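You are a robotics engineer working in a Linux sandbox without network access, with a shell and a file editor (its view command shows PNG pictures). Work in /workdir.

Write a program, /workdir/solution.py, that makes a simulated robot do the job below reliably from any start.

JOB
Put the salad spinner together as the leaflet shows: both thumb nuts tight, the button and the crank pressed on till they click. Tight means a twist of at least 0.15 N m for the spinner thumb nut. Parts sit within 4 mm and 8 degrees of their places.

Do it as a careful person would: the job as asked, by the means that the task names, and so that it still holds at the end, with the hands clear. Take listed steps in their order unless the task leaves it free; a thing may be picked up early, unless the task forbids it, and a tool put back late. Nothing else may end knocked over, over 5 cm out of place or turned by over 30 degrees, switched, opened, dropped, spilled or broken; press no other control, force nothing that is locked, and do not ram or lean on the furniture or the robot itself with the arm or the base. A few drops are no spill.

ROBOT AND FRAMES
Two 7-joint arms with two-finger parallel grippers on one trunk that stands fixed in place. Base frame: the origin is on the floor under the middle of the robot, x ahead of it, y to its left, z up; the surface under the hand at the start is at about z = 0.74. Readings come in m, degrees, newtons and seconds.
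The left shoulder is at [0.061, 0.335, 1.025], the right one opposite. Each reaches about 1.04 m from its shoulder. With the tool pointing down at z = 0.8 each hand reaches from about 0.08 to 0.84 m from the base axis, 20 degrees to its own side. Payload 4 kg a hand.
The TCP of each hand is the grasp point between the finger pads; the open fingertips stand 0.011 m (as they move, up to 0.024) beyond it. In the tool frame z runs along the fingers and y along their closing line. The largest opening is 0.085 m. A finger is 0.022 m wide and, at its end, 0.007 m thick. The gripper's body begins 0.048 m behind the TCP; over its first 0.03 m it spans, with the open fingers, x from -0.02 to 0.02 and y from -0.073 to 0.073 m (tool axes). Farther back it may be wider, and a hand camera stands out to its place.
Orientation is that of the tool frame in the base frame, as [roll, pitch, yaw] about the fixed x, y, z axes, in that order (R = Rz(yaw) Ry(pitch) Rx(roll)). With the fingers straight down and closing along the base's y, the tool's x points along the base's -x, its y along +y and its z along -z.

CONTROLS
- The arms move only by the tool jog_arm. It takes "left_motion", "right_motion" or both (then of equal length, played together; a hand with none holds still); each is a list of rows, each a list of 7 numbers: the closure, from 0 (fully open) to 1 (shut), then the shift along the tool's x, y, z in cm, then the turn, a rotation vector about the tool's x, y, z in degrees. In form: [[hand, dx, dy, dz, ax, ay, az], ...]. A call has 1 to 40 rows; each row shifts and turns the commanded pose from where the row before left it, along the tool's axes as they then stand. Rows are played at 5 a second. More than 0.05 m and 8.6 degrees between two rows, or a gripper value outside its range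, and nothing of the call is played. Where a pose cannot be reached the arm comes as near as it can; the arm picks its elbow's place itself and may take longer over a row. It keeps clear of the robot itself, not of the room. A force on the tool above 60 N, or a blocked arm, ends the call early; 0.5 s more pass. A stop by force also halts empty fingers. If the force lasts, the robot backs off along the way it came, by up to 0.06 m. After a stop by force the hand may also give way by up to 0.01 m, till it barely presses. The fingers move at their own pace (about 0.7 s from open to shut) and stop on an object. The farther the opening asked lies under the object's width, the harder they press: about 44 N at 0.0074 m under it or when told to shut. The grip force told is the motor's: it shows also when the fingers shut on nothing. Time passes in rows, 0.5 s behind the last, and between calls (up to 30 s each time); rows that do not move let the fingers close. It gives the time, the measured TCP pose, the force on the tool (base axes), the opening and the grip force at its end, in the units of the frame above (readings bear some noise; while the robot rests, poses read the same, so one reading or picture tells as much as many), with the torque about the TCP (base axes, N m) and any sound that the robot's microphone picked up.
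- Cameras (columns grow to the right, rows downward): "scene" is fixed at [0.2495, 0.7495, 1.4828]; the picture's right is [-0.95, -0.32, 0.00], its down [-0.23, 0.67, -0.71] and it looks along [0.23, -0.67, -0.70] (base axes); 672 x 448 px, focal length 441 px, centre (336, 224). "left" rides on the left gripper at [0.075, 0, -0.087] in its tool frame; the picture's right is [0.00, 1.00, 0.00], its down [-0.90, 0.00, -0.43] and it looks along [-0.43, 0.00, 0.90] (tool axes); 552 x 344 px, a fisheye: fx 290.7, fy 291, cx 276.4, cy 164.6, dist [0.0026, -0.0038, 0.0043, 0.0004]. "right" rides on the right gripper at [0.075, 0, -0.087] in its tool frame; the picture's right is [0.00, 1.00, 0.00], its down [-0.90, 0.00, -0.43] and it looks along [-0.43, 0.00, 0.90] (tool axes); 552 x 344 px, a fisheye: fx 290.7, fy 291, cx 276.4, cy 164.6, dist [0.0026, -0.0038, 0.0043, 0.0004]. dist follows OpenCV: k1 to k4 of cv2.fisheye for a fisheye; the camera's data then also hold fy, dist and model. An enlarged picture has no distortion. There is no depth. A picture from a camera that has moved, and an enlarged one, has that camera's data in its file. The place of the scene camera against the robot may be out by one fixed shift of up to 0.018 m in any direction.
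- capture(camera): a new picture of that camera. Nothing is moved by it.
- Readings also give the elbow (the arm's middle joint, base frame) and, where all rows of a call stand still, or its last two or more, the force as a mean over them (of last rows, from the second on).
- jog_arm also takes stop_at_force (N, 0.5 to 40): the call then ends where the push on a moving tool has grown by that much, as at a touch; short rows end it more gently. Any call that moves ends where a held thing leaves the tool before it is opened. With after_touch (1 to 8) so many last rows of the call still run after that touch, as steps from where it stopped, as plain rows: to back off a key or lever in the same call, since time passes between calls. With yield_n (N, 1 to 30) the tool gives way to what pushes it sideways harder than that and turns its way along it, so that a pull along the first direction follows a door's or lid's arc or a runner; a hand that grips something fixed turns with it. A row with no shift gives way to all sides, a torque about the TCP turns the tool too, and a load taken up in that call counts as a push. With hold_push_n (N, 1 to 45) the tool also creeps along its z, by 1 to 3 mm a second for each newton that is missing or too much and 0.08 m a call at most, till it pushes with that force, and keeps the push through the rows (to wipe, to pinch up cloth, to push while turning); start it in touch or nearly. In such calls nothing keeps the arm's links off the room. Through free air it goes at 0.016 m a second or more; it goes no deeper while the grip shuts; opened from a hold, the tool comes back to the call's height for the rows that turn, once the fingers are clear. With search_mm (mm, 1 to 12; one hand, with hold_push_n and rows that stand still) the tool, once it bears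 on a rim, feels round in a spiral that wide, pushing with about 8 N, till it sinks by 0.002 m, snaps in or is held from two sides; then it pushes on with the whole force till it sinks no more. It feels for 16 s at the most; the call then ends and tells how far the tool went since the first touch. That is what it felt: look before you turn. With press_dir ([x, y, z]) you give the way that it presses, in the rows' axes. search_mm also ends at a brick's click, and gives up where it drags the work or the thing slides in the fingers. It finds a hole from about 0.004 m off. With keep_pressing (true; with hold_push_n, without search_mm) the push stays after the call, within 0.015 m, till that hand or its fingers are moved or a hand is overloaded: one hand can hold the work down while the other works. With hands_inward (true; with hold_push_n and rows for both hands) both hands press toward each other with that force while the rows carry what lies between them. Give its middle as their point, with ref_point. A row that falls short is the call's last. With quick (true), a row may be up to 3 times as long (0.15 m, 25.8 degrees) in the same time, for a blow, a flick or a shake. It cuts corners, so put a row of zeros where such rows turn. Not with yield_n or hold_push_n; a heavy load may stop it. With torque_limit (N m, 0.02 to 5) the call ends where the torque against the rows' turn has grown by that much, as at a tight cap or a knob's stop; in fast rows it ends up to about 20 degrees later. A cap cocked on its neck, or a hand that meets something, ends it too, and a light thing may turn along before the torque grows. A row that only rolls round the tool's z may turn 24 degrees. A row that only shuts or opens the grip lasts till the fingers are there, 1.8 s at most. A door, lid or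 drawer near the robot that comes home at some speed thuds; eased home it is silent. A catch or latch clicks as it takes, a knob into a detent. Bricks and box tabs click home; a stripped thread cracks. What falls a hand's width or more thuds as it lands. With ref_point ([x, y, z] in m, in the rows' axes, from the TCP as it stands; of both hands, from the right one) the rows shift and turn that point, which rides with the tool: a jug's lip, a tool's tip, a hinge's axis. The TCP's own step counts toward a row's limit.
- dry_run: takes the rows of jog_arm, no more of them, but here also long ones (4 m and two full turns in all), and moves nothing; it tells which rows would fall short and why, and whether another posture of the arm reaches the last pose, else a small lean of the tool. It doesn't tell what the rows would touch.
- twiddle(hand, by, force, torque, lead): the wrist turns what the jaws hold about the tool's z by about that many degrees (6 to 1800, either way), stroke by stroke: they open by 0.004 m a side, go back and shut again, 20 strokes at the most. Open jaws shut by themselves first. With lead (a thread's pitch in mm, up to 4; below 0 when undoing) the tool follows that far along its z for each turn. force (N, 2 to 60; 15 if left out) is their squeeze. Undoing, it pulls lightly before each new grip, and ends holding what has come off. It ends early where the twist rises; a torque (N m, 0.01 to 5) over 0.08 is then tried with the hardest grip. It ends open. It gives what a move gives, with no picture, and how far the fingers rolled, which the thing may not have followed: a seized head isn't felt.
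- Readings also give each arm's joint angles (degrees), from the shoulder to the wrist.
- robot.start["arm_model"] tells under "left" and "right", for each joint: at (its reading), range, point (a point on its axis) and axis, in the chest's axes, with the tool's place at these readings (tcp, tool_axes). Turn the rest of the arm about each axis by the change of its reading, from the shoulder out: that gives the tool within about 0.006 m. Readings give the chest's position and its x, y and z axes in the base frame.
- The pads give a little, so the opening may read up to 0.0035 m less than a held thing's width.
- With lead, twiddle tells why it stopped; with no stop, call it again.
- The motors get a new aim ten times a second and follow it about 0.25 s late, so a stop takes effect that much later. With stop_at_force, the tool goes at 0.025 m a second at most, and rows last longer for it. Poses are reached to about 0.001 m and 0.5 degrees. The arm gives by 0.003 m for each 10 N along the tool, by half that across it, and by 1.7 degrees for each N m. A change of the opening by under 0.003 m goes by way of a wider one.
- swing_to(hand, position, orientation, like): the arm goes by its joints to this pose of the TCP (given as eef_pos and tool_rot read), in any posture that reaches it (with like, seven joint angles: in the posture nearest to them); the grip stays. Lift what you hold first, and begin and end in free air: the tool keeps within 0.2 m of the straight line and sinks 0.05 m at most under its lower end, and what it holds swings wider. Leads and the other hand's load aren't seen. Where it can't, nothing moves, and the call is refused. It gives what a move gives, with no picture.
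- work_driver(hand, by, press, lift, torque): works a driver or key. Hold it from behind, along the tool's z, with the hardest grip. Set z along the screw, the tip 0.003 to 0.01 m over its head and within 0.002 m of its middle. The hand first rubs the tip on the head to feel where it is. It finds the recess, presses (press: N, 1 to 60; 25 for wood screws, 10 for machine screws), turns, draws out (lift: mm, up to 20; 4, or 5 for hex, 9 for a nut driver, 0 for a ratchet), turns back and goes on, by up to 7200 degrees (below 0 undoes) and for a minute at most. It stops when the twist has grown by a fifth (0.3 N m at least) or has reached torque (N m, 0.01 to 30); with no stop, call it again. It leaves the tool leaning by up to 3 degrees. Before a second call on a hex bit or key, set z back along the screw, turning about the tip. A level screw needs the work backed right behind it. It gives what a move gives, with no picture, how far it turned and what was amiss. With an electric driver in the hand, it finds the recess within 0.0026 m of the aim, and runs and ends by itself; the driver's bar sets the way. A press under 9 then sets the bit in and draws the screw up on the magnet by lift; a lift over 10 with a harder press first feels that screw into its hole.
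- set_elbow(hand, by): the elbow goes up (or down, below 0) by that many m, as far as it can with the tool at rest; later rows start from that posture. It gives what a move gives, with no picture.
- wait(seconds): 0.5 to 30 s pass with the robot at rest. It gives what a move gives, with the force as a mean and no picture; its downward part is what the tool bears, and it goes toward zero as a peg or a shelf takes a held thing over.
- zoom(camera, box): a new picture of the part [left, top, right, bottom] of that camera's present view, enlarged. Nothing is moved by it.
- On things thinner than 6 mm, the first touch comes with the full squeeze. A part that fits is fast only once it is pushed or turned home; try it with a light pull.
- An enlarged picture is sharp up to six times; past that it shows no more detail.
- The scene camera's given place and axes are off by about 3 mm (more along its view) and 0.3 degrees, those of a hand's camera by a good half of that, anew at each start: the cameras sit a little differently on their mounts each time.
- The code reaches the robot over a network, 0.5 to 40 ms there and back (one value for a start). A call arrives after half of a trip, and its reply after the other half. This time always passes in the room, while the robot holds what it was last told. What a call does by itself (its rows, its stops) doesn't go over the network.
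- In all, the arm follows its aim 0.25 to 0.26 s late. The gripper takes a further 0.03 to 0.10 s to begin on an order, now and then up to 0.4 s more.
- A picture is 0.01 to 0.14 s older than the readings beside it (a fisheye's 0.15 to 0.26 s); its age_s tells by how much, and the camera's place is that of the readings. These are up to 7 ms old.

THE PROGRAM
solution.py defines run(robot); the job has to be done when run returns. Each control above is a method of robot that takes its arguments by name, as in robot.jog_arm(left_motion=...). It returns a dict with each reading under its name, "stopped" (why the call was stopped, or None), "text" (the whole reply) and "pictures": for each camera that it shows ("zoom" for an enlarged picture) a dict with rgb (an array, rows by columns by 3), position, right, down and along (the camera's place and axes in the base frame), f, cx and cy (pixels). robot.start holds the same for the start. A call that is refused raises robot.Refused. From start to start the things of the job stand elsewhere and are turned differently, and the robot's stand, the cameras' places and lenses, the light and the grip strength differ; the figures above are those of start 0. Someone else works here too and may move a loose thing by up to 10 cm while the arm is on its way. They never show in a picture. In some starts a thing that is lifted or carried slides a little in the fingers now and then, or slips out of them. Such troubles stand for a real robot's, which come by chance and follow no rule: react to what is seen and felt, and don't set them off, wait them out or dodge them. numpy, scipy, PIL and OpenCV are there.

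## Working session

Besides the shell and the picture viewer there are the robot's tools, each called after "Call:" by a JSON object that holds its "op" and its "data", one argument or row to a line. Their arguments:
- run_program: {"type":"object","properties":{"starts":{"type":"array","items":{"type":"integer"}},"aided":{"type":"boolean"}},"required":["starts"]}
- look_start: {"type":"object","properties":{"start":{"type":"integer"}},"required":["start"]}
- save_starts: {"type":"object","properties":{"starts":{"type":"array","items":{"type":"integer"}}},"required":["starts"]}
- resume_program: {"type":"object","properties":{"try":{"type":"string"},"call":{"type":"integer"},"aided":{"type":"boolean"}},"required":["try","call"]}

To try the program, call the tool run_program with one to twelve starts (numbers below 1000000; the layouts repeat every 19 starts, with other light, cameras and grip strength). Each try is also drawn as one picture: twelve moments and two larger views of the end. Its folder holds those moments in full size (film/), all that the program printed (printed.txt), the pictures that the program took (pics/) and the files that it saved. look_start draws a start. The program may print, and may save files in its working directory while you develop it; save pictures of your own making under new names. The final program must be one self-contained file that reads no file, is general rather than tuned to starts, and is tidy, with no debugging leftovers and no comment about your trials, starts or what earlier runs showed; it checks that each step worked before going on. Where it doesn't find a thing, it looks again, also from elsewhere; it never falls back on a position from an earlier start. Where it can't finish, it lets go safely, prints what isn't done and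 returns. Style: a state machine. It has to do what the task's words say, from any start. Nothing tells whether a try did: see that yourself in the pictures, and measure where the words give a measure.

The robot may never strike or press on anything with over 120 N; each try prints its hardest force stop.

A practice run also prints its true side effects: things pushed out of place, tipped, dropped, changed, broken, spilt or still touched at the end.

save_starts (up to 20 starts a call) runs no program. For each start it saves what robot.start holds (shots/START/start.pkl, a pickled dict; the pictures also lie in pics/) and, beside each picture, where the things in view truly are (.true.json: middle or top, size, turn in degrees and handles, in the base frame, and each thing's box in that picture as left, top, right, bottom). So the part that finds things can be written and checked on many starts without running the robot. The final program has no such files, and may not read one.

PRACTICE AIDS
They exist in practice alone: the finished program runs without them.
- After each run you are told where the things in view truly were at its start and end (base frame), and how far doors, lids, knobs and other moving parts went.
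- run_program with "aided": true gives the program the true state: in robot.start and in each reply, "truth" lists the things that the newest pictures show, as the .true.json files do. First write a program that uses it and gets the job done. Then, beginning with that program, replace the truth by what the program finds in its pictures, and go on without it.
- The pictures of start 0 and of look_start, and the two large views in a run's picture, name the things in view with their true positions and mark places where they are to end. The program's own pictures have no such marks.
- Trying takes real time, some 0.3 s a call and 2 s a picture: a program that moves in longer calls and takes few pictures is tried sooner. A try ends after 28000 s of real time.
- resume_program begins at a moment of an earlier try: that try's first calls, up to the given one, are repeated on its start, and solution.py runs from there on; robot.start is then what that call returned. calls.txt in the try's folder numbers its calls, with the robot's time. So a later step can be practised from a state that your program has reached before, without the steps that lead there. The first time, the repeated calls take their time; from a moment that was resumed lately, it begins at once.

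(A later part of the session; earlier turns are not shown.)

```bash
cd /workdir/dev; cat p3_vision.py
```

```text
# ---------------------------------------------------------------- pictures

HUES = {'red': (-25, 14, 0.38), 'orange': (15, 29, 0.55), 'yellow': (37, 58, 0.5),
        'green': (72, 160, 0.24), 'blue': (195, 240, 0.25), 'purple': (250, 348, 0.18)}


def disk(radius):
    size = 2 * max(int(round(radius)), 1) + 1
    return cv2.getStructuringElement(cv2.MORPH_ELLIPSE, (size, size))


def paint(image, uv, value):
    """Fills the convex hull of some pixel positions."""
    hull = cv2.convexHull(np.round(np.clip(uv, -2e4, 2e4) * 8).astype(np.int32))
    cv2.fillConvexPoly(image, hull, value, shift=3)


def sample(image, uv):
    uv = np.atleast_2d(uv).astype(np.float32)
    grid = uv if uv.ndim == 3 else uv[None]
    values = cv2.remap(image, grid[..., 0], grid[..., 1], cv2.INTER_LINEAR, borderMode=cv2.BORDER_REPLICATE)
    return values if uv.ndim == 3 else values[0]


def told_place(picture):
    u, _, vt = np.linalg.svd(np.array([picture['right'], picture['down'], picture['along']], float).T)
    return frame(u @ vt, picture['position'])


class Camera:
    """The lens of a picture at some place; `blind` marks the pixels that the hand and its load cover."""

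    def __init__(self, picture, T):
        self.f = np.array([picture['f'], picture.get('fy', picture['f'])], float)
        self.c = np.array([picture['cx'], picture['cy']], float) - 0.5
        self.dist = picture['dist'] if picture.get('model') == 'fisheye' else None
        self.height, self.width = picture['rgb'].shape[:2]
        self.blind = np.zeros((self.height, self.width), np.uint8)
        self.T = T

    @property
    def eye(self):
        return self.T[:3, 3]

    def bend(self, t):
        k = self.dist
        return t * (1 + k[0] * t ** 2 + k[1] * t ** 4 + k[2] * t ** 6 + k[3] * t ** 8)

    def project(self, P):
        Q = (np.asarray(P, float) - self.eye) @ self.T[:3, :3]
        if self.dist is None:
            return Q[..., :2] / np.maximum(Q[..., 2:], 1e-3) * self.f + self.c
        r = np.hypot(Q[..., 0], Q[..., 1]) + 1e-12
        return Q[..., :2] * (self.bend(np.arctan2(r, Q[..., 2])) / r)[..., None] * self.f + self.c

    def ray(self, uv):
        q = (np.asarray(uv, float) - self.c) / self.f
        if self.dist is None:
            return unit(np.append(q, 1.0)) @ self.T[:3, :3].T
        r = np.linalg.norm(q) + 1e-12
        t = r * r / self.bend(r)
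        return np.append(q / r * np.sin(t), np.cos(t)) @ self.T[:3, :3].T

    def on_level(self, uv, z):
        d = self.ray(uv)
        return self.eye + np.multiply.outer((z - self.eye[2]) / min(d[2], -1e-3), d)

    def scale(self, P):
        """Pixels per metre at a point."""
        return self.f[0] / np.linalg.norm(P - self.eye)

    def cover(self, bodies, T):
        for body in bodies:
            paint(self.blind, self.project(apply(T, body.corners if self.dist is None else body.skin(0.02))), 1)

    def sees(self, uv):
        inside = ((uv > 2) & (uv < [self.width - 3, self.height - 3])).all(-1)
        u, v = np.moveaxis(np.where(inside[..., None], uv + 0.5, 0).astype(int), -1, 0)
        return inside & (self.blind[v, u] == 0)


class View(Camera):
    """A picture, with its camera's place corrected by its calibration. `screens` are things that may hide others."""

    def __init__(self, picture, correction):
        self.told = told_place(picture)
        super().__init__(picture, self.told @ correction)
        self.rgb = np.ascontiguousarray(picture['rgb'], np.uint8)
        self.masks, self.screens = {}, []

    def tones(self):
        """The picture, smoothed, and with the shades brought up."""
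        return np.sqrt(cv2.GaussianBlur(self.rgb.astype(np.float32), (0, 0), 0.9) + 10) * 20

    def mask(self, colour):
        """The pixels of a colour; 'dark' is what is much darker than all around it."""
        if colour not in self.masks:
            rgb = cv2.GaussianBlur(self.rgb.astype(np.float32) / 255, (0, 0), 1.2 if self.dist is None else 0.5)
            hue, saturation, value = cv2.split(cv2.cvtColor(rgb, cv2.COLOR_RGB2HSV))
            if colour == 'dark':
                shrink = min(1.0, 600 * max(self.eye[2] - TABLE - 0.03, 0.1) / self.f[0])
                small = cv2.resize(value, None, fx=shrink, fy=shrink, interpolation=cv2.INTER_AREA)
                around = cv2.morphologyEx(cv2.medianBlur(small, 3), cv2.MORPH_CLOSE, disk(11))
                mask = value < 0.58 * cv2.resize(around, value.shape[::-1])
            else:
                low, high, least = HUES[colour]
                mask = ((hue - low) % 360 < high - low) & (saturation > least) & (value > 0.07)
            self.masks[colour] = (mask & (self.blind == 0)).astype(np.uint8)
        return self.masks[colour]

    def blob(self, shape, P):
        """The patch of a shape's colour near the point P, with its gaps filled; None where there is none."""
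        scale, mask = self.scale(P), self.mask(shape.colour)
        if shape.colour == 'dark' and self.dist is None:
            mask = cv2.morphologyEx(mask, cv2.MORPH_OPEN, disk(1.6 * MM * scale))
        mask = cv2.morphologyEx(mask, cv2.MORPH_CLOSE, disk(min(2.5 * MM * scale, 14)))
        u, v = self.project(P)
        reach = (0.5 * shape.size + 0.004) * scale
        best, most = None, 0.02 * (shape.size * scale) ** 2
        for line in cv2.findContours(mask, cv2.RETR_EXTERNAL, cv2.CHAIN_APPROX_SIMPLE)[0]:
            area = cv2.contourArea(line) + len(line) / 2
            if most < area < 2 * (shape.size * scale) ** 2:
                worth = area * (1 + min(cv2.pointPolygonTest(line, (u, v), True), 0) / reach)
                if worth > most:
                    best, most = line, worth
        return None if best is None else cv2.drawContours(np.zeros_like(mask), [best], 0, 1, -1)


# ---------------------------------------------------------------- fitting shapes to pictures

def along_loop(P, uv, spacing):
    """Evenly spaced points of a closed line, with their normals in the picture."""
    step, run = np.roll(uv, -1, 0) - uv, np.roll(P, -1, 0) - P
    length = np.linalg.norm(step, axis=1) + 1e-9
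    ends = np.cumsum(length)
    count = int(np.clip(ends[-1] / spacing, 12, 200))
    s = (np.arange(count) + 0.5) * ends[-1] / count
    i = np.searchsorted(ends, s)
    share = 1 - (ends[i] - s) / length[i]
    return P[i] + run[i] * share[:, None], step[i][:, ::-1] * [1, -1] / length[i, None]


def contour(shape, T, view):
    """The edges of a shape that a view shows.

    Gives their points, their outward normals in the picture, which of them border the shape's patch of colour,
    and which of them are crisp.
    """
    eye = apply(inv(T), view.eye)
    spacing = 7 if view.dist is None else 3
    lines, owners = [], []
    for k, body in enumerate(shape.bodies):
        if body.kind != 'faint':
            uv = view.project(apply(T, body.corners))
            hull = cv2.convexHull(uv.astype(np.float32), returnPoints=False)[:, 0]
            lines.append(along_loop(body.corners[hull], uv[hull], spacing))
            owners.append(k)
    for edge in shape.edges:
        if unit(eye - edge[0])[2] * (1 if edge[0, 2] else -1) > 0.15:
            lines.append(along_loop(edge, view.project(apply(T, edge)), spacing))
            owners.append(-1)
    if not lines:
        return np.zeros((0, 3)), np.zeros((0, 2)), np.zeros(0, bool), np.zeros(0, bool)
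    P, n = np.vstack([line[0] for line in lines]), np.vstack([line[1] for line in lines])
    owner = np.repeat(owners, [len(line[0]) for line in lines])
    kind = np.array([body.kind for body in shape.bodies] + ['edge'])[owner]
    keep, border = view.sees(view.project(apply(T, P))), (kind == 'plain') | (kind == 'toothed')
    behind = P + unit(P - eye) * shape.size
    for k, body in enumerate(shape.bodies):
        keep &= (owner == k) | ~body.hides(P, eye, -0.15 * MM)
        if shape.colour and body.kind != 'white':
            border &= (owner == k) | ~body.hides(behind, eye, -0.15 * MM)
    P = apply(T, P)
    for thing in view.screens:
        if thing.shape not in shape.piece_of:
            Q, eye = apply(inv(thing.T), P), apply(inv(thing.T), view.eye)
            for solid in thing.shape.solids:
                keep &= bool(solid.bore) | ~solid.hides(Q, eye, -0.3 * MM)
    return P[keep], n[keep], border[keep], kind[keep] != 'toothed'


def strongest_edges(view, uv, n, reach):
    """Along each normal: the offset of the best edge within reach (pixels), and how clear it is (0 to 1)."""
    half = int(np.ceil(reach)) + 3
    s = np.arange(-half, half + 1.0)
    line = uv[:, None] + s[None, :, None] * n[:, None]
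    side = n[:, None, ::-1] * [1.5, -1.5]
    profile = sum(sample(view.tones, line + k * side) for k in (-1, 0, 1)) / 3
    slope = np.linalg.norm(profile[:, 2:] - profile[:, :-2], axis=2)
    s = s[1:-1]
    peak = np.zeros_like(slope, bool)
    peak[:, 2:-2] = (slope[:, 2:-2] >= slope[:, 1:-3]) & (slope[:, 2:-2] > slope[:, 3:-1])
    score = peak * np.sqrt(slope) * np.exp(-0.5 * (s / reach) ** 2)
    i = np.clip(score.argmax(1), 2, len(s) - 3)
    rows = np.arange(len(uv))
    a, b, c = slope[rows, i - 1], slope[rows, i], slope[rows, i + 1]
    offset = s[i] + np.clip(0.5 * (a - c) / np.minimum(a - 2 * b + c, -1e-6), -0.5, 0.5)
    return offset, np.clip((b - 2) / 10, 0, 1) * (score.max(1) > 0)


def border_distance(blob):
    """For each pixel, how far outside a patch it lies (below 0 inside)."""
    outside, inside = (cv2.distanceTransform(m, cv2.DIST_L2, 5) for m in (1 - blob, blob))
    return np.where(blob > 0, 0.5 - inside, outside - 0.5).astype(np.float32)


def edge_rows(view, P, n, pivot):
    """How far points move along their normals in a view (pixels) for a shift, and for a turn about the pivot."""
    uv = view.project(P)
    slope = np.stack([((view.project(P + 1e-5 * e) - uv) * n).sum(1) / 1e-5 for e in np.eye(3)], 1)
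    return np.c_[slope, np.cross(P - pivot, slope)]


def misfits(shape, T, view, reach, border=None, rough=False):
    """Contour points with their normals, how far off the picture shows them (pixels), and weights.

    The border of the colour patch stands in for ragged edges; a rough fit goes by that border alone.
    """
    P, n, outer, crisp = contour(shape, T, view)
    if len(P) == 0:
        return P, n, np.zeros(0), np.zeros(0)
    uv = view.project(P)
    if rough:
        offset, weight = np.zeros(len(P)), np.zeros(len(P))
    else:
        offset, weight = strongest_edges(view, uv, n, max(reach * view.scale(shape.centre(T)), 2.0))
        weight *= crisp
    if border is not None:
        use = outer & (rough | ~crisp)
        offset[use], weight[use] = -sample(border, uv)[use], 1.0
    return P, n, offset, weight


def robust_step(A, r, weight, width, stiffness, pull):
    """Least squares with a prior (stiffness, pull), in which residuals far over their width count little."""
    x = np.zeros(A.shape[1])
    for _ in range(4):
        w = weight / (1 + ((r - A @ x) / width) ** 2) / (2 * width) ** 2
        x = np.linalg.solve((A.T * w) @ A + stiffness, (A.T * w) @ r + stiffness @ pull)
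    return x


def moved(T, pivot, x):
    """T turned about a point by x[3:] and shifted by x[:3]."""
    R = rot(x[3:])
    return frame(R, pivot - R @ pivot + x[:3]) @ T


def slack(shifts, turns, axes=np.eye(3)):
    """A prior: how far a pose may be off along (mm) and about (degrees) some axes."""
    K = np.zeros((6, 6))
    K[:3, :3] = axes @ np.diag((np.array(shifts) * MM) ** -2.0) @ axes.T
    K[3:, 3:] = axes @ np.diag(np.radians(turns) ** -2.0) @ axes.T
    return K


FREE = slack((15, 15, 10), (25, 25, 25))
LEVEL = slack((15, 15, 10), (0.01, 0.01, 25))


def refine(shape, T, views, reaches, prior=FREE, borders=None, rough=False, about_pose=None):
    """Moves a pose till the shape's edges lie on those in the views; reaches (mm) are the search ranges in turn."""
    home = T if about_pose is None else about_pose
    for reach in np.array(reaches) * MM:
        pivot, terms = shape.centre(T), []
        for view, border in zip(views, borders or [None] * len(views)):
            P, n, offset, weight = misfits(shape, T, view, reach, border, rough)
            width = max(0.4 * reach * view.scale(pivot), 1.0)
            terms.append((edge_rows(view, P, n, pivot), offset, weight, np.full(len(P), width)))
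        pull = np.r_[shape.centre(home) - pivot, rotvec(home[:3, :3] @ T[:3, :3].T)]
        T = moved(T, pivot, robust_step(*(np.concatenate(column) for column in zip(*terms)), prior, pull))
    return T


def agreement(shape, T, views, within=0.3):
    """The share of a shape's crisp edges that the views show in their places (within mm), and their number."""
    found, count = 0.0, 0
    for view in views:
        P, n, _, crisp = contour(shape, T, view)
        if crisp.any():
            width = max(within * MM * view.scale(shape.centre(T)), 1.0)
            offset, weight = strongest_edges(view, view.project(P[crisp]), n[crisp], 2.5 * width)
            found += (np.minimum(2 * weight, 1) * np.exp(-0.5 * (offset / width) ** 2)).sum()
            count += int(crisp.sum())
    return found / (count + 8), count


def presence(shape, T, views):
    """How surely the views show a shape at a pose (0 to 1), going by its edges and by the colour within them."""
    if shape.colour in HUES:
        shown = []
        for view in views:
            P, n, _, crisp = contour(shape, T, view)
            inward = view.project(P) - n * MM * view.scale(shape.centre(T))
            shown.append(sample(view.mask(shape.colour), inward[crisp]) if crisp.any() else [])
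        if np.sum(np.concatenate(shown)) < 0.3 * len(np.concatenate(shown)):
            return 0.0
    return agreement(shape, T, views, 0.45)[0]


def best_fit(shape, starts, views, prior, reaches=(2, 1.3, 0.8, 0.5)):
    """Refines some poses of a shape; gives the presence of the best one, and that pose."""
    poses = [refine(shape, T, views, reaches, prior) for T in starts]
    return max(((presence(shape, T, views), T) for T in poses), key=lambda pair: pair[0])


class Patch:
    """A shape's patch of colour in a view, cut out small for comparing it with drawn outlines."""
    SIDE = 72

    def __init__(self, shape, view, blob, P):
        self.shape, self.view, self.blob = shape, view, blob
        rows, columns = np.nonzero(blob)
        self.middle = np.array([columns.mean(), rows.mean()])
        self.zoom = self.SIDE / (1.7 * shape.size * view.scale(P))
        ticks = (np.arange(self.SIDE) - self.SIDE / 2) / self.zoom
        grid = np.stack(np.meshgrid(ticks, ticks), -1) + self.middle
        self.open = view.sees(grid)
        self.seen = (sample(blob.astype(np.float32), grid) > 0.5) & self.open

    def border(self):
        return border_distance(self.blob)

    def drawn(self, T):
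        image, eye = np.zeros((self.SIDE, self.SIDE), np.uint8), apply(inv(T), self.view.eye)
        for body in sorted(self.shape.bodies, key=lambda b: -np.linalg.norm(b.corners.mean(0) - eye)):
            uv = (self.view.project(apply(T, body.corners)) - self.middle) * self.zoom + self.SIDE / 2
            paint(image, uv, int(body.kind != 'white'))
        return (image > 0) & self.open

    def overlap(self, T):
        drawn = self.drawn(T)
        return (drawn & self.seen).sum() / max((drawn | self.seen).sum(), 1)

    def miss(self, T):
        """How far the drawn outline's middle lies from that of the patch (pixels of the view)."""
        rows, columns = np.nonzero(self.drawn(T))
        if len(rows) == 0:
            return np.zeros(2)
        return (np.array([columns.mean(), rows.mean()]) - self.SIDE / 2) / self.zoom


def meeting_point(lines, near):
    """The point nearest to some (origin, direction) lines; where they leave it open, nearest to `near`."""
    A, b = 1e-3 * np.eye(3), 1e-3 * near
    for origin, d in lines:
        across = np.eye(3) - np.outer(d, d)
        A, b = A + across, b + across @ origin
    return np.linalg.solve(A, b)


def attitudes(shape):
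    """The ways in which a shape may stand or lie."""
    if shape is CRANK:
        rests = [np.eye(3), CRANK_AT_REST, about([0, 1, 0], 38), about([0, 1, 0], 209),
                 about([1, 0, 0], 90), about([1, 0, 0], -90)]
        return [about(UP, yaw) @ R for R in rests for yaw in range(0, 360, 18)]
    if shape.size > 0.1:
        return [np.eye(3)]
    tilts = [(0, 1), (20, 6), (42, 10), (66, 12), (90, 14)]
    if len(shape.bodies) > 1:
        tilts += [(114, 12), (138, 8), (160, 5), (180, 1)]
    return [about(level(360 * k / count), degrees) for degrees, count in tilts for k in range(count)]


def poses_by_colour(shape, views, P, keep=3):
    """Fits a coloured shape near P to its patches in the views. Gives (overlap, pose) pairs and the patches."""
    blobs = [(view, view.blob(shape, P)) for view in views]
    patches = [Patch(shape, view, blob, P) for view, blob in blobs if blob is not None]
    if len(patches) < min(2, len(views)):
        return [], patches
    P = meeting_point([(p.view.eye, p.view.ray(p.middle)) for p in patches], P)
    tried = []
    for R in attitudes(shape):
        T = frame(R, P - R @ shape.middle)
        lines = [(p.view.eye, p.view.ray(p.view.project(P) - p.miss(T))) for p in patches]
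        T = shifted(T, meeting_point(lines, P) - P)
        tried.append((np.mean([p.overlap(T) for p in patches]) + 0.02 * (tilt(T) < 1), T))
    views, borders = [p.view for p in patches], [p.border for p in patches]
    axes, starts = 2 if shape.round else slice(3), []
    for _, T in sorted(tried, key=lambda pair: -pair[0]):
        if len(starts) < keep and all(np.linalg.norm((T - S)[:3, axes]) > 0.5 for S in starts):
            starts.append(T)
    poses = [refine(shape, T, views, (4, 3, 2, 1.5), borders=borders, rough=True) for T in starts]
    if shape.round:
        poses.append(refine(shape, tried[0][1], views, (4, 3, 2, 1.5), LEVEL, borders, rough=True))
    return sorted(((np.mean([p.overlap(T) for p in patches]), T) for T in poses), key=lambda pair: -pair[0]), patches


def hollowness(shape, T, views):
    """How much darker the middle of a part's foot looks than its rim; None where no view shows the foot."""
    found = []
    for view in views:
        facing = -unit(view.eye - T[:3, 3]) @ T[:3, 2]
        if facing > 0.14:
            hole, rim = (sample(view.rgb, view.project(apply(T, ring(r, 0)))).mean(1) for r in (2, 6))
            found.append((facing, 1 - np.percentile(hole, 30) / (np.median(rim) + 1)))
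    return max(found)[1] if found else None


def upside_down(shape, T, views):
    """Whether the views show a part's socket at the end that T takes for its head."""
    if not shape.socket:
        return False
    foot, head = (hollowness(shape, S, views) for S in (T, shape.flipped(T)))
    return (0.22 if head is None else head) > (0.22 if foot is None else foot)


def levelled(shape, T):
    return moved(T, shape.centre(T), np.r_[0, 0, 0, rotvec(swing(T[:3, 2], UP))])


def polish(shape, T, views, reaches, borders=None):
    """Refines a pose; one that is all but level is taken to stand flat."""
    if tilt(T) < 0.1 and shape.size < 0.1:
        T = refine(shape, T, views, reaches, LEVEL, borders)
    T = refine(shape, T, views, reaches, borders=borders)
    if tilt(T) < 0.17 / shape.size:
        T = refine(shape, levelled(shape, T), views, reaches[-2:], LEVEL, borders)
    return T


def measure(shape, T, views):
    """The pose of a loose part from enlarged pictures, given about where it is: (quality from 0 to 1, pose)."""
    if shape is LID:
        return measure_lid(T, views)
    if shape.colour is None:
        starts = [T] if shape.round else [T, T @ frame(about(UP, 180), 2 * shape.middle * [1, 1, 0])]
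        starts = [shifted(S, [0, 0, dz]) for S in starts for dz in (0, -0.005, 0.005)]
        poses = [polish(shape, S, views, (8, 6, 4, 3, 2, 1.2, 0.8, 0.5)) for S in starts]
        return max(((agreement(shape, S, views, 0.5)[0], S) for S in poses), key=lambda pair: pair[0])
    poses, patches = poses_by_colour(shape, views, shape.centre(T), 7)
    if not poses:
        return 0.0, T

    trust = 0.35 if shape.colour == 'dark' else 0.6

    def rated(S):
        S = polish(shape, S, [p.view for p in patches], (2, 1.3, 0.8, 0.5), [p.border for p in patches])
        fit = trust * np.mean([p.overlap(S) for p in patches]) + (1 - trust) * agreement(shape, S, views)[0]
        resting = tilt(S) < 1 or abs(tilt(S) - 90) < 4
        return fit + 0.02 * resting - 10 * max(0.0, TABLE - 0.004 - shape.lowest(S)), S

    starts = [S for overlap, S in poses if overlap > poses[0][0] - 0.12]
    if shape.colour == 'dark':
        starts += [shape.flipped(S) for S in starts if tilt(S) > 45 and shape.socket]
        starts = [shifted(S, UP * rise) for S in starts for rise in (0, 0.003, 0.006)]
    quality, T = max(map(rated, starts), key=lambda pair: pair[0])
    nudges = [moved(T, apply(T, [0, 0, 0.006]), np.r_[0, 0, 0, level(a) * 0.22]) for a in range(0, 360, 60)]
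    quality, T = max([(quality, T), *map(rated, nudges)], key=lambda pair: pair[0])
    if upside_down(shape, T, views):
        T = polish(shape, shape.flipped(T), views, (0.7, 0.5))
    return quality, T


def measure_lid(T, views):
    poses, _ = poses_by_colour(LID_OUTLINE, views, LID.centre(T))
    if poses and poses[0][0] > 0.8:
        T = poses[0][1]
    rim, pegs = Shape('rim', None, [], LID.edges[:2]), Shape('pegs', None, LID.bodies, LID.edges[2:])
    T = refine(rim, T, views, (3, 2, 1, 0.7))
    turned = [T @ frame(about(UP, yaw)) for yaw in range(0, 360, 4)]
    turned.sort(key=lambda S: -agreement(pegs, S, views, 0.8)[0])
    poses = [polish(LID, S, views, (2.5, 1.5, 1, 0.7, 0.5)) for S in turned[:4]]
    T = max(poses, key=lambda S: agreement(pegs, S, views)[0])
    return agreement(LID, T, views, 0.5)[0], T


def adjust_mount(shape, T, views, correction, reaches, borders=None):
    """Refines a pose together with the correction of the camera's place on its mount."""
    prior = np.zeros((12, 12))
    prior[:6, :6], prior[6:, 6:] = FREE, slack((1.5, 1.5, 1.5), (0.2, 0.2, 0.2))
    for reach in np.array(reaches) * MM:
        pivot, terms = shape.centre(T), []
        for view, border in zip(views, borders or [None] * len(views)):
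            P, n, offset, weight = misfits(shape, T, view, reach, border, border is not None)
            own, axes = -edge_rows(view, P, n, view.eye), view.T[:3, :3]
            rows = np.c_[edge_rows(view, P, n, pivot), own[:, :3] @ axes, own[:, 3:] @ axes]
            terms.append((rows, offset, weight, np.full(len(P), max(0.4 * reach * view.scale(pivot), 1.5))))
        pull = np.r_[np.zeros(6), -correction[:3, 3], -rotvec(correction[:3, :3])]
        x = robust_step(*(np.concatenate(column) for column in zip(*terms)), prior, pull)
        T, correction = moved(T, pivot, x[:6]), correction @ frame(rot(x[9:]), x[6:9])
        for view in views:
            view.T = view.told @ correction
    return T, correction


def calibration(shape, T, views):
    """How a hand's camera sits on its mount, from views of the disc or the lid from several sides; None if unclear."""
    outline = LID_OUTLINE if shape is LID else shape
    poses, patches = poses_by_colour(outline, views, shape.centre(T))
    if len(patches) < len(views):
        return None
    T, correction = adjust_mount(outline, poses[0][1], views, np.eye(4), (6, 4, 3, 2, 1.5), [p.border for p in patches])
    T, correction = adjust_mount(shape, measure(shape, T, views)[1], views, correction, (1.5, 1, 0.7, 0.5, 0.4, 0.4))
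    return correction if min(agreement(shape, T, [view], 0.5)[0] for view in views) > 0.5 else None


# ---------------------------------------------------------------- finding things on the table

WORK_AREA = np.array([[0.16, -0.76], [0.86, 0.76]])


def nearest_views(views, P, count):
    seeing = [view for view in views if view.sees(view.project(P + ring(8, 0)[::8])).all()]
    return sorted(seeing, key=lambda view: np.linalg.norm(view.eye - P))[:count]


def spots_by_colour(shape, views, top):
    """Points below the height `top` where several views show a patch of the shape's colour and size."""
    heights = np.arange(TABLE + 0.004, top, 0.004)
    soft = [cv2.GaussianBlur(view.mask(shape.colour).astype(np.float32), (0, 0), 1.5) for view in views]
    spots = []
    for view in views:
        _, _, stats, middles = cv2.connectedComponentsWithStats(view.mask(shape.colour))
        for (_, _, width, height, area), uv in zip(stats[1:], middles[1:]):
            line = view.on_level(uv, heights)
            size = shape.size * view.scale(line[2])
            if not (0.035 * size ** 2 < area and max(width, height) < 1.9 * size
                    and (WORK_AREA[0] < line[2, :2]).all() and (line[2, :2] < WORK_AREA[1]).all()):
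                continue
            votes, voters = np.zeros(len(line)), np.full(len(line), 0.5)
            for other, image in zip(views, soft):
                if other is not view:
                    seen = other.sees(other.project(line)) * (np.linalg.norm(line - other.eye, axis=1) < 0.62)
                    votes, voters = votes + seen * sample(image, other.project(line)), voters + seen
            score = votes / voters - 0.5 * np.abs(heights - TABLE - 0.014)
            spots.append((score.max() * min(1.0, area / (0.2 * size ** 2)), line[score.argmax()]))
    distinct = []
    for score, P in sorted(spots, key=lambda pair: -pair[0]):
        if score > 0.08 and all(span(P, Q) > 0.55 * shape.size for Q in distinct):
            distinct.append(P)
    return distinct


def edge_map(views, z, step):
    """The work area from above at one height: the edges' strengths, with their directions doubled (two layers)."""
    xs, ys = (np.arange(a, b, step) for a, b in WORK_AREA.T)
    grid = np.stack([*np.meshgrid(xs, ys, indexing='ij'), np.full((len(xs), len(ys)), z)], -1)
    total, count = np.zeros(grid.shape[:2], np.complex64), np.full(grid.shape[:2], 0.3, np.float32)
    for view in views:
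        uv = view.project(grid)
        weight = cv2.erode(view.sees(uv).astype(np.float32), disk(2))
        weight *= ((view.eye[2] - z) / np.linalg.norm(grid - view.eye, axis=-1)) ** 4
        image = sample(view.tones, uv)
        square = ((np.gradient(image, axis=0) + 1j * np.gradient(image, axis=1)) ** 2).sum(2)
        total += weight * square / (np.abs(square) + 6)
        count += weight
    total /= count
    return [cv2.GaussianBlur(np.ascontiguousarray(layer), (0, 0), 0.8) for layer in (total.real, total.imag)]


def spots_by_edges(shape, views, floor, count):
    """Level poses of a shape standing at about the height `floor`, where the views show the outline of its top."""
    step, loop = (0.004 if shape.size > 0.3 else 0.002), shape.edges[0]
    layers = edge_map(views, floor + loop[0, 2], step)
    half = int(shape.size / 2 / step) + 2
    best, yaws = np.full(layers[0].shape, -1, np.float32), np.zeros(layers[0].shape)
    for yaw in [0] if shape.round else np.arange(0, 180, 2 if shape.size > 0.3 else 4):
        flat = ((loop - shape.middle) @ about(UP, yaw).T)[:, :2] / step + half
        at, n = along_loop(flat, flat, 1.0)
        kernel = np.zeros((2 * half + 1, 2 * half + 1), np.complex64)
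        np.add.at(kernel, tuple(np.round(at).astype(int).T), (n[:, 0] + 1j * n[:, 1]) ** 2 / len(n))
        score = sum(cv2.filter2D(layer, -1, np.ascontiguousarray(part), borderType=cv2.BORDER_CONSTANT)
                    for layer, part in zip(layers, (kernel.real, kernel.imag)))
        yaws[score > best] = yaw
        best = np.maximum(best, score)
    found = []
    for _ in range(count):
        i, j = np.unravel_index(best.argmax(), best.shape)
        R = about(UP, yaws[i, j])
        middle = np.r_[WORK_AREA[0] + np.array([i, j]) * step, floor]
        found.append((float(best[i, j]), frame(R, middle - R @ shape.middle * [1, 1, 0])))
        cv2.circle(best, (int(j), int(i)), int(0.3 * shape.size / step), -1, -1)
    return found


def sightings(shape, views, taken, top=TABLE + 0.06):
    """Likely poses of a shape in some whole pictures, best first; `taken(P)` tells where it need not be sought."""
    found = []
    if shape.colour is None:
        for floor in np.arange(TABLE + 0.004, top - 0.03, 0.03) if shape is not BOWL else [TABLE]:
            for score, T in spots_by_edges(shape, views, floor, 6):
                near = nearest_views(views, shape.centre(T), 3)
                if score > 0.1 and near and not taken(shape.centre(T)):
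                    T = refine(shape, T, near, (6, 4, 3), slack((5, 5, 4), (3, 3, 3)))
                    found.append((score + 0.3 * agreement(shape, T, near)[0], T))
    else:
        outline = LID_OUTLINE if shape is LID else shape
        for P in [P for P in spots_by_colour(outline, views, top) if not taken(P)][:6]:
            near = nearest_views(views, P, 3)
            for overlap, T in poses_by_colour(outline, near, P, 1)[0] if near else []:
                above = outline.lowest(T) - TABLE
                if overlap > 0.4 and above > -0.015:
                    found.append((overlap - 4 * max(0.0, above - 0.014) * (top < TABLE + 0.1), T))
    return sorted(found, key=lambda pair: -pair[0])
```

```bash
cd /workdir/dev; cat p4_arm.py; cat p5_plan.py
```

```text
# ---------------------------------------------------------------- the arms

class Trouble(Exception):
    """A step did not work out; the text says how."""


def lean_and_yaw(R):
    lean = rotvec(swing(-UP, R[:, 2]))
    return lean, heading(-(rot(-lean) @ R)[:, 0])


def backed(T, by):
    """A pose of the hand drawn back along its fingers."""
    return shifted(T, -by * T[:3, 2])


def between(A, B, share):
    turn = rotvec(A[:3, :3].T @ B[:3, :3])
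    return frame(A[:3, :3] @ rot(turn * share), A[:3, 3] + (B[:3, 3] - A[:3, 3]) * share)


def straight(A, B, step):
    """Poses from A to B, close enough to be the rows of a move."""
    turn = np.degrees(np.linalg.norm(rotvec(A[:3, :3].T @ B[:3, :3])))
    count = int(np.ceil(max(np.linalg.norm(B[:3, 3] - A[:3, 3]) / step, turn / 8.2, 1e-6)))
    return [between(A, B, k / count) for k in range(1, count + 1)]


class Arm:
    """An arm with its hand and camera. T is the tool's pose as read, aim the pose that it is told to keep."""
    OPEN = 0.085

    def __init__(self, robot, side):
        self.robot, self.side = robot, side
        model = robot.start['arm_model'][side]
        joints = np.array(model['point']) @ np.array(robot.start['chest axes']) + robot.start['chest position']
        self.shoulder, self.outward = joints[1], np.sign(joints[1, 1])
        self.upper, self.fore = np.linalg.norm(joints[3] - joints[1]), np.linalg.norm(joints[5] - joints[3])
        self.wrist = np.linalg.norm(np.array(model['tcp']) - model['point'][5])
        self.roll_sign = np.sign(np.dot(model['axis'][6], model['tool_axes'][2]))
        self.snaps = 0
        self.read(robot.start)
        self.aim, self.closure, self.at_rest = self.T, 0.0, True
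        self.lens = robot.start['pictures'][side]
        self.mount, self.correction = inv(self.T) @ told_place(self.lens), np.eye(4)

    def read(self, reply):
        key = self.side + '_'
        R = Rotation.from_euler('xyz', reply[key + 'tool_rot'], degrees=True).as_matrix()
        self.T, self.gap = frame(R, reply[key + 'eef_pos']), reply[key + 'finger_gap']
        self.force, self.moment = np.array(reply[key + 'force']), np.array(reply[key + 'moment'])
        self.winding = 180 - self.roll_sign * reply[key + 'joint angles'][6]
        self.snaps += 'snap' in reply['text']
        return reply

    def bearing(self, T):
        return heading(T[:3, 3] - self.wrist * T[:3, 2] - self.shoulder)

    def posture(self, T):
        """With the elbow at its highest: the wrist's distance, its bend, the last joint's winding (0 to 360)
        and the forearm's roll."""
        z = T[:3, 2]
        out = T[:3, 3] - self.wrist * z - self.shoulder
        d = np.linalg.norm(out)
        hinge = unit(np.cross(UP, out))
        a = (self.upper ** 2 - self.fore ** 2 + d * d) / (2 * d)
        elbow = out / d * a + np.cross(out / d, hinge) * np.sqrt(max(self.upper ** 2 - a * a, 0))
        fore = unit(out - elbow)
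        m = unit(np.cross(fore, z))
        winding = -np.degrees(np.arctan2(np.cross(m, T[:3, 1]) @ z, m @ T[:3, 1])) % 360
        return d, angle(fore, z), winding, angle(m, hinge)

    def effort(self, T):
        """The cost of a pose: next to nothing for an easy one, about 15 at the limit of a joint."""
        d, bend, winding, roll = self.posture(T)
        elbow_out = (180 - winding) * self.outward
        strain = max(0, (0.31 - d) / 0.052, (d - self.upper - self.fore + 0.09) / 0.075, (bend - 90) / 22,
                     (35 - bend) / 22, (elbow_out - 80) / 55, (-elbow_out - 95) / 60, (roll - 80) / 40)
        return 5 * strain ** 2 + 10 * strain ** 6 + 0.003 * abs(winding - 180)

    def way_to(self, B):
        """A straight way to a pose that turns the hand the way round that its last joint allows."""
        A = self.aim
        (lean_a, yaw_a), (lean_b, yaw_b) = lean_and_yaw(A[:3, :3]), lean_and_yaw(B[:3, :3])
        likely = self.posture(B)[2] - self.winding + wrap(self.bearing(B) - self.bearing(A))
        turn = likely + wrap(yaw_b - yaw_a - likely)
        d = B[:3, 3] - A[:3, 3]
        sweep = np.hypot(turn, np.degrees(np.linalg.norm(lean_b - lean_a)))
        count = int(np.ceil(max(np.linalg.norm(d) / 0.038, sweep / 7.5, 1e-6)))
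        return [frame(rot(lean_a + (lean_b - lean_a) * s) @ tool_down(yaw_a + turn * s), A[:3, 3] + d * s)
                for s in np.arange(count + 1) / count]

    def play(self, poses, **options):
        """Moves through the poses. Tells whether the move was stopped on the way."""
        for first in range(0, len(poses), 40):
            rows, last = [], self.aim
            for T in poses[first:first + 40]:
                step = inv(last) @ T
                rows.append([self.closure, *map(float, np.r_[step[:3, 3] * 100, np.degrees(rotvec(step[:3, :3]))])])
                last = T
            reply = self.read(self.robot.jog_arm(**{self.side + '_motion': rows}, **options))
            self.at_rest = False
            if reply['stopped'] or 'out of reach' in reply['text'] or np.abs(self.T - last)[:3, 3].max() > 0.01:
                self.aim = self.T
                return True
            self.aim = last
        return False

    def follow(self, poses, **options):
        """Moves through free air, and takes up half of what the arm is off at the end."""
        if self.play(poses, **options):
            raise Trouble(f'the {self.side} arm was stopped on its way')
        self.aim = between(self.aim, self.T, 0.5)

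    def move(self, T, step=0.03, **options):
        self.follow(straight(self.aim, T, step), **options)

    def feel(self, T, force=5.0, step=MM):
        """Moves slowly toward a pose. Tells whether it met something."""
        met = self.play(straight(self.aim, T, step), stop_at_force=force)
        self.aim = between(self.aim, self.T, 0.5)
        return met

    def twist(self, degrees, per_row, lead=0.0, **options):
        """Rolls the hand about its fingers, going `lead` ahead for each turn. Tells whether it was stopped."""
        count = int(np.ceil(abs(degrees) / per_row))
        turns = np.arange(1, count + 1) * degrees / count
        return self.play([self.aim @ frame(about(UP, a), UP * lead * a / 360) for a in turns], **options)

    def open_with_next_move(self, gap):
        self.closure = float(np.clip(1 - gap / self.OPEN, 0, 1))

    def set_gap(self, gap):
        self.open_with_next_move(gap)
        self.play([self.aim])

    def rest(self):
        if not self.at_rest:
            self.read(self.robot.wait(seconds=0.5))
            self.at_rest = True

    def raise_elbow(self):
        self.read(self.robot.set_elbow(hand=self.side, by=0.3))
        self.at_rest = False

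    def camera(self, T):
        return Camera(self.lens, T @ self.mount @ self.correction)

    def look(self, P=None, size=0.0):
        """A view of the hand's camera: the whole of it, or enlarged to show `size` around the point P."""
        self.rest()
        if P is None:
            picture = self.robot.capture(camera=self.side)['pictures'][self.side]
        else:
            camera = self.camera(self.T)
            extent = np.array([camera.width, camera.height])
            half = int(np.clip(size / 2 * camera.scale(P), 46, camera.height // 2 - 1))
            u, v = (int(x) for x in np.clip(camera.project(P), half, extent - half))
            picture = self.robot.zoom(camera=self.side, box=[u - half, v - half, u + half, v + half])['pictures']['zoom']
        view = View(picture, self.correction)
        view.cover(finger_blocks(self.gap), self.T)
        return view


# ---------------------------------------------------------------- the things on the table

class Thing:
    """Something on the table: its shape, its pose (None till it is found) and the attitudes of failed grasps."""

    def __init__(self, shape, T=None):
        self.shape, self.T = shape, T
        self.measured, self.failed = False, []

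    @property
    def centre(self):
        return self.shape.centre(self.T)


def penalty(distance, margin):
    """The cost of coming near something: 0 outside the margin, 18 at a touch."""
    closeness = max(1 - np.min(distance / margin, initial=1.0), 0)
    return 3 * closeness ** 2 + 60 * max(closeness - 0.75, 0)


class Obstacles:
    """What the hand has to keep clear of: some things, and the room to the right of y = right and beyond x = far."""

    def __init__(self, things, right=-9.0, far=9.0):
        self.things, self.right, self.far = [thing for thing in things if thing.T is not None], right, far
        corners = [apply(thing.T, thing.shape.corners) for thing in self.things]
        self.boxes = [(P.min(0) - 0.025, P.max(0) + 0.025) for P in corners]
        self.columns = [(thing.centre[:2], np.hypot(*(P - thing.centre).T[:2]).max(), P[:, 2].max())
                        for thing, P in zip(self.things, corners)]

    def crowding(self, P, margin):
        """The cost for some points of the hand to be where they are."""
        height = P[:, 2] - TABLE
        beyond = max(self.right - P[:, 1].min(), np.max((P[:, 0] - self.far - 0.2 * height) * (height < 0.28)), 0)
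        cost = penalty(height, margin) + 100 * beyond
        low, high = P.min(0), P.max(0)
        for thing, (a, b) in zip(self.things, self.boxes):
            if (low < b).all() and (a < high).all():
                near = ((a < P) & (P < b)).all(1)
                Q = apply(inv(thing.T), P[near])
                cost += sum(penalty(solid.distance(Q), margin[near]) for solid in thing.shape.solids if len(Q))
        return cost

    def cost(self, hand, width, gap):
        """The cost for the hand to be somewhere and to work its fingers between two openings."""
        skin, margin = hand_skin(width, gap)
        return self.crowding(apply(hand, skin), margin)

    def lift(self, P):
        """How far some points have to be raised to pass over everything."""
        needed = TABLE + 0.026 - P[:, 2].min()
        for middle, radius, top in self.columns:
            over = np.linalg.norm(P[:, :2] - middle, axis=1) < radius + 0.025
            needed = max(needed, top - P[over, 2].min(initial=9.0))
        return needed + 0.016

    def hidden(self, P, eyes, radius):
        """For each eye, how much the things block its sight of a ball (0: not at all)."""
        lines = P + unit(eyes - P)[:, None] * np.arange(radius + 0.004, 0.16, 0.003)[:, None]
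        blocked = np.zeros(len(eyes))
        for thing in self.things:
            if 0.03 < thing.shape.size < 0.3 and span(thing.centre, P) < 0.2:
                Q = apply(inv(thing.T), lines.reshape(-1, 3))
                nearest = np.min([solid.distance(Q).reshape(len(eyes), -1).min(1) for solid in thing.shape.solids], 0)
                blocked += np.clip(1 - nearest / radius, 0, 1)
        return blocked


# ---------------------------------------------------------------- planning

HOPELESS = 22.0


def looking_pose(x, y, z, lean=0, yaw=180):
    """The hand pointing down and, by `lean`, toward its camera's side."""
    return frame(about(UP, yaw) @ about([0, 1, 0], lean) @ DOWN, [x, y, z])


def aimed(arm, T, P, pixel):
    """T shifted sideways so that the point P shows at a pixel of the hand's camera."""
    return shifted(T, P - arm.camera(T).on_level(pixel, P[2]))


def vantage_pair(arm, P, size, obstacles, z):
    """Two easy poses at the height z from which the hand's camera sees a thing from different sides."""
    poses = []
    for lean in (0, 18):
        T = looking_pose(0, 0, z, lean)
        camera = arm.camera(T)
        half = min(max(size / 2 * camera.f[0] / (camera.eye[2] - P[2]), 46), 120)
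        poses += [aimed(arm, T, P, (camera.c[0] + u, v)) for u in (-150, -75, 0, 75, 150) for v in (60, 120, 175)
                  if half <= v <= max(250 - half, 120)]
    eyes = np.array([arm.camera(T).eye for T in poses])
    costs = 12 * obstacles.hidden(P, eyes, min(size / 2, 0.02))
    for k, T in enumerate(poses):
        costs[k] += (4 * arm.effort(T) + 0.3 * abs(angle(eyes[k] - P, UP) - 20) + 0.1 * angle(T[:3, 2], -UP)
                     + 900 * max(0, obstacles.right + 0.105 - T[1, 3]) + 60 * max(0, arm.outward * (P[1] - T[1, 3]) - 0.1))
    pairs = itertools.permutations(range(len(poses)), 2)
    a, b = min(pairs, key=lambda pair: costs[pair[0]] + costs[pair[1]] + 15 * span(poses[pair[0]][:, 3], arm.T[:, 3])
               + abs(angle(eyes[pair[0]] - P, eyes[pair[1]] - P) - 33))
    return poses[a], poses[b]


class Grasp(NamedTuple):
    """How a part is held: the tool's pose in the part's frame, and the openings (m) to hold it and to reach for it."""
    hand: np.ndarray
    handle: Handle
    width: float
    gap: float

    @property
    def release(self):
        return self.width + 0.008

    def centred(self, held):
        """The part's pose in the tool's frame, as the closing fingers leave it."""
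        pivot = apply(held, np.r_[self.handle.at, (self.handle.low + self.handle.high) / 2] * MM)
        if self.handle.flat:
            turn = swing(held[:3, 1], [0, np.sign(held[1, 1]), 0])
        else:
            turn = swing(held[:3, 2], unit(held[:3, 2] * [1, 0, 1]))
        return moved(held, pivot, np.r_[0, -pivot[1], 0, rotvec(turn)])


@functools.lru_cache(None)
def holds(handle, lean):
    """Ways to lay the pads on a handle, closing along its y, with the fingers leaning against it: (cost, tool pose)."""
    middle, reach = (handle.low + handle.high) / 2, reach_of_tips(handle.width * MM)
    axis = np.outer(np.arange(handle.low + 0.25, handle.high, 0.5), UP) * MM
    R, found = about([0, 1, 0], lean) @ DOWN, []
    for aside, deeper in itertools.product((0, -4, 4, -7, 7), (0, -2, 2, -4, 4, 6)):
        hand = frame(R, UP * middle * MM + R @ [aside * MM, 0, (middle - handle.tips + deeper) * MM - reach])
        x, _, z = apply(inv(hand), axis).T
        length = 0.5 * np.sum((np.abs(x) < 0.0105) & (z < reach))
        share = length / (handle.high - handle.tips)
        if length > 4.5 and share > 0.4:
            found.append((0.12 * abs(aside) + 0.2 * abs(deeper) + 3 * max(0, 1 - share), hand))
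    return found


def ways_to_hold(arm, thing, leans, steepest):
    """The ways for an arm to reach for a thing: (cost, handle, lean, turn about the handle in the part's frame)."""
    for rank, handle in enumerate(thing.shape.handles):
        for turn in range(0, 360, 180 if handle.flat else 10):
            around = frame(about(UP, turn), np.r_[handle.at, 0] * MM)
            for lean in leans:
                if holds(handle, lean):
                    hand = thing.T @ around @ holds(handle, lean)[0][1]
                    slant = angle(hand[:3, 2], -UP)
                    if slant <= steepest:
                        tried = sum(np.linalg.norm(rotvec(hand[:3, :3].T @ R)) < 0.5 for R in thing.failed)
                        yield rank + 0.012 * slant + 3 * tried + arm.effort(hand), handle, lean, around


def cost_of_taking(thing, hand, handle, obstacles):
    """The cost of closing the fingers on a thing at a pose in its frame, and the grasp with the best opening."""
    width, best = handle.width * MM, (np.inf, None)
    inside = np.array([np.r_[handle.at, (handle.low + handle.high) / 2] * MM])
    for extra, cost in ((0.014, 0.0), (0.008, 0.8)):
        if cost < best[0]:
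            shut, opened = (apply(hand, hand_skin(gap, gap)[0]) for gap in (width, width + extra))
            for solid in thing.shape.solids:
                P = opened if solid.distance(inside)[0] < 0 else np.vstack([shut, opened])
                cost += penalty(solid.distance(P), 1.5 * MM)
            cost += obstacles.cost(thing.T @ hand, width, width + extra)
            best = min(best, (cost, Grasp(hand, handle, width, width + extra)), key=lambda pair: pair[0])
    return best


def cheapest(options, further_cost):
    """Of (cost, option) pairs, the one with the least total; further_cost(option, budget) gives (cost, result)."""
    least, best = HOPELESS, None
    for cost, option in sorted(options, key=lambda pair: pair[0]):
        if cost >= least:
            break
        more, result = further_cost(option, least - cost)
        if cost + more < least:
            least, best = cost + more, result
    return least, best


def plan_seating(arm, shape, hand, width, seat, obstacles):
    """The cost of setting a held part into its seat, and its pose there: a round part may have any turn."""
    poses = [seat @ frame(about(UP, turn)) for turn in (range(0, 360, 10) if shape.round else [0])]
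    return cheapest([(arm.effort(T @ hand), T) for T in poses],
                    lambda T, _: (obstacles.cost(T @ hand, width, width + 0.008), T))


def plan_fitting(arm, thing, seat, obstacles):
    """A grasp with which a thing can be taken from where it is and set into its seat; None where there is none."""
    options, seatings = [], {}
    for cost, handle, lean, around in ways_to_hold(arm, thing, range(-30, 31, 10), 50):
        if handle is thing.shape.handles[0]:
            options += [(cost + 0.05 * abs(lean) + more, (handle, lean, k, around))
                        for k, (more, _) in enumerate(holds(handle, lean))]

    def further_cost(option, budget):
        handle, lean, k, around = option
        hand = around @ holds(handle, lean)[k][1]
        key = (lean, k, 0 if thing.shape.round else heading(around[:, 0]))
        if key in seatings and seatings[key] >= budget:
            return budget, None
        cost, grasp = cost_of_taking(thing, hand, handle, obstacles)
        if cost < budget and key not in seatings:
            seatings[key] = plan_seating(arm, thing.shape, hand, grasp.width, seat, obstacles)[0]
        return cost + seatings.get(key, 0), grasp

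    return cheapest(options, further_cost)[1]


def resting_attitudes(thing, closing):
    """How a thing may be put down so that it is easier to take next time: (cost, rotation) pairs."""
    if thing.shape is CRANK:
        better, halfway = [(0, CRANK_AT_REST)], [about([1, 0, 0], a) for a in (-90, 90)]
    elif thing.shape.size > 0.1:
        better, halfway = [(0, np.eye(3))], []
    else:
        better = [(cost, about(closing, a * s)) for cost, a in ((0, 0), (2.5, 12), (7, 24)) for s in (-1, 1)]
        halfway = [about(closing, a) for a in (-95, 95)]
    return better + [(8, R) for R in halfway if tilt(thing.T) > 108]


def plan_turning(arm, thing, obstacles):
    """A grasp with which a thing can be put down in a better attitude, and that attitude; None where there is none."""
    options, floor = [], Obstacles([])
    for cost, handle, lean, around in ways_to_hold(arm, thing, range(-180, 180, 8), 68):
        if abs((thing.T @ around)[2, 1]) < 0.3:
            for extra, R in resting_attitudes(thing, around[:3, 1]):
                slant = angle(R @ around[:3, :3] @ holds(handle, lean)[0][1][:3, 2], -UP)
                options += [(cost + extra + more + 0.012 * slant, (handle, around @ hand, R))
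                            for more, hand in holds(handle, lean) if slant <= 68]

    def further_cost(option, budget):
        handle, hand, R = option
        down = frame(R, [0.4, 0, TABLE - thing.shape.lowest(frame(R))])
        cost = floor.cost(down @ hand, handle.width * MM, handle.width * MM + 0.008)
        more, grasp = cost_of_taking(thing, hand, handle, obstacles) if cost < budget else (0, None)
        return cost + more, (grasp, R)

    return cheapest(options, further_cost)[1]


def plan_putting_down(arm, shape, hand, width, R, spots, obstacles, natural_yaw):
    """A pose for a held part with the attitude R (and any yaw) at one of some (cost, point) spots."""
    margin = np.full(len(shape.corners), 0.02)
    standing = Obstacles([thing for thing in obstacles.things if thing.shape is not BOARD])
    options = []
    for yaw in range(0, 360, 20):
        turned = about(UP, yaw) @ R
        offset = np.r_[(turned @ shape.middle)[:2], shape.lowest(frame(turned))]
        awkward = 0 if shape.round else 0.03 * max(0, abs(wrap(yaw - natural_yaw)) - 30)
        for cost, P in spots:
            T = frame(turned, P - offset)
            options.append((cost + awkward + 0.004 * abs(wrap(heading((T @ hand)[:, 0]) - heading(arm.T[:, 0]))), T))

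    def further_cost(T, budget):
        cost = arm.effort(T @ hand)
        if cost < budget:
            corners = apply(T, shape.corners)
            cost += standing.crowding(np.maximum(corners, [-9, -9, TABLE + 0.021]), margin)
            cost += obstacles.cost(T @ hand, width, width + 0.008) if cost < budget else 0
        return cost, T

    return cheapest(options, further_cost)[1]
```

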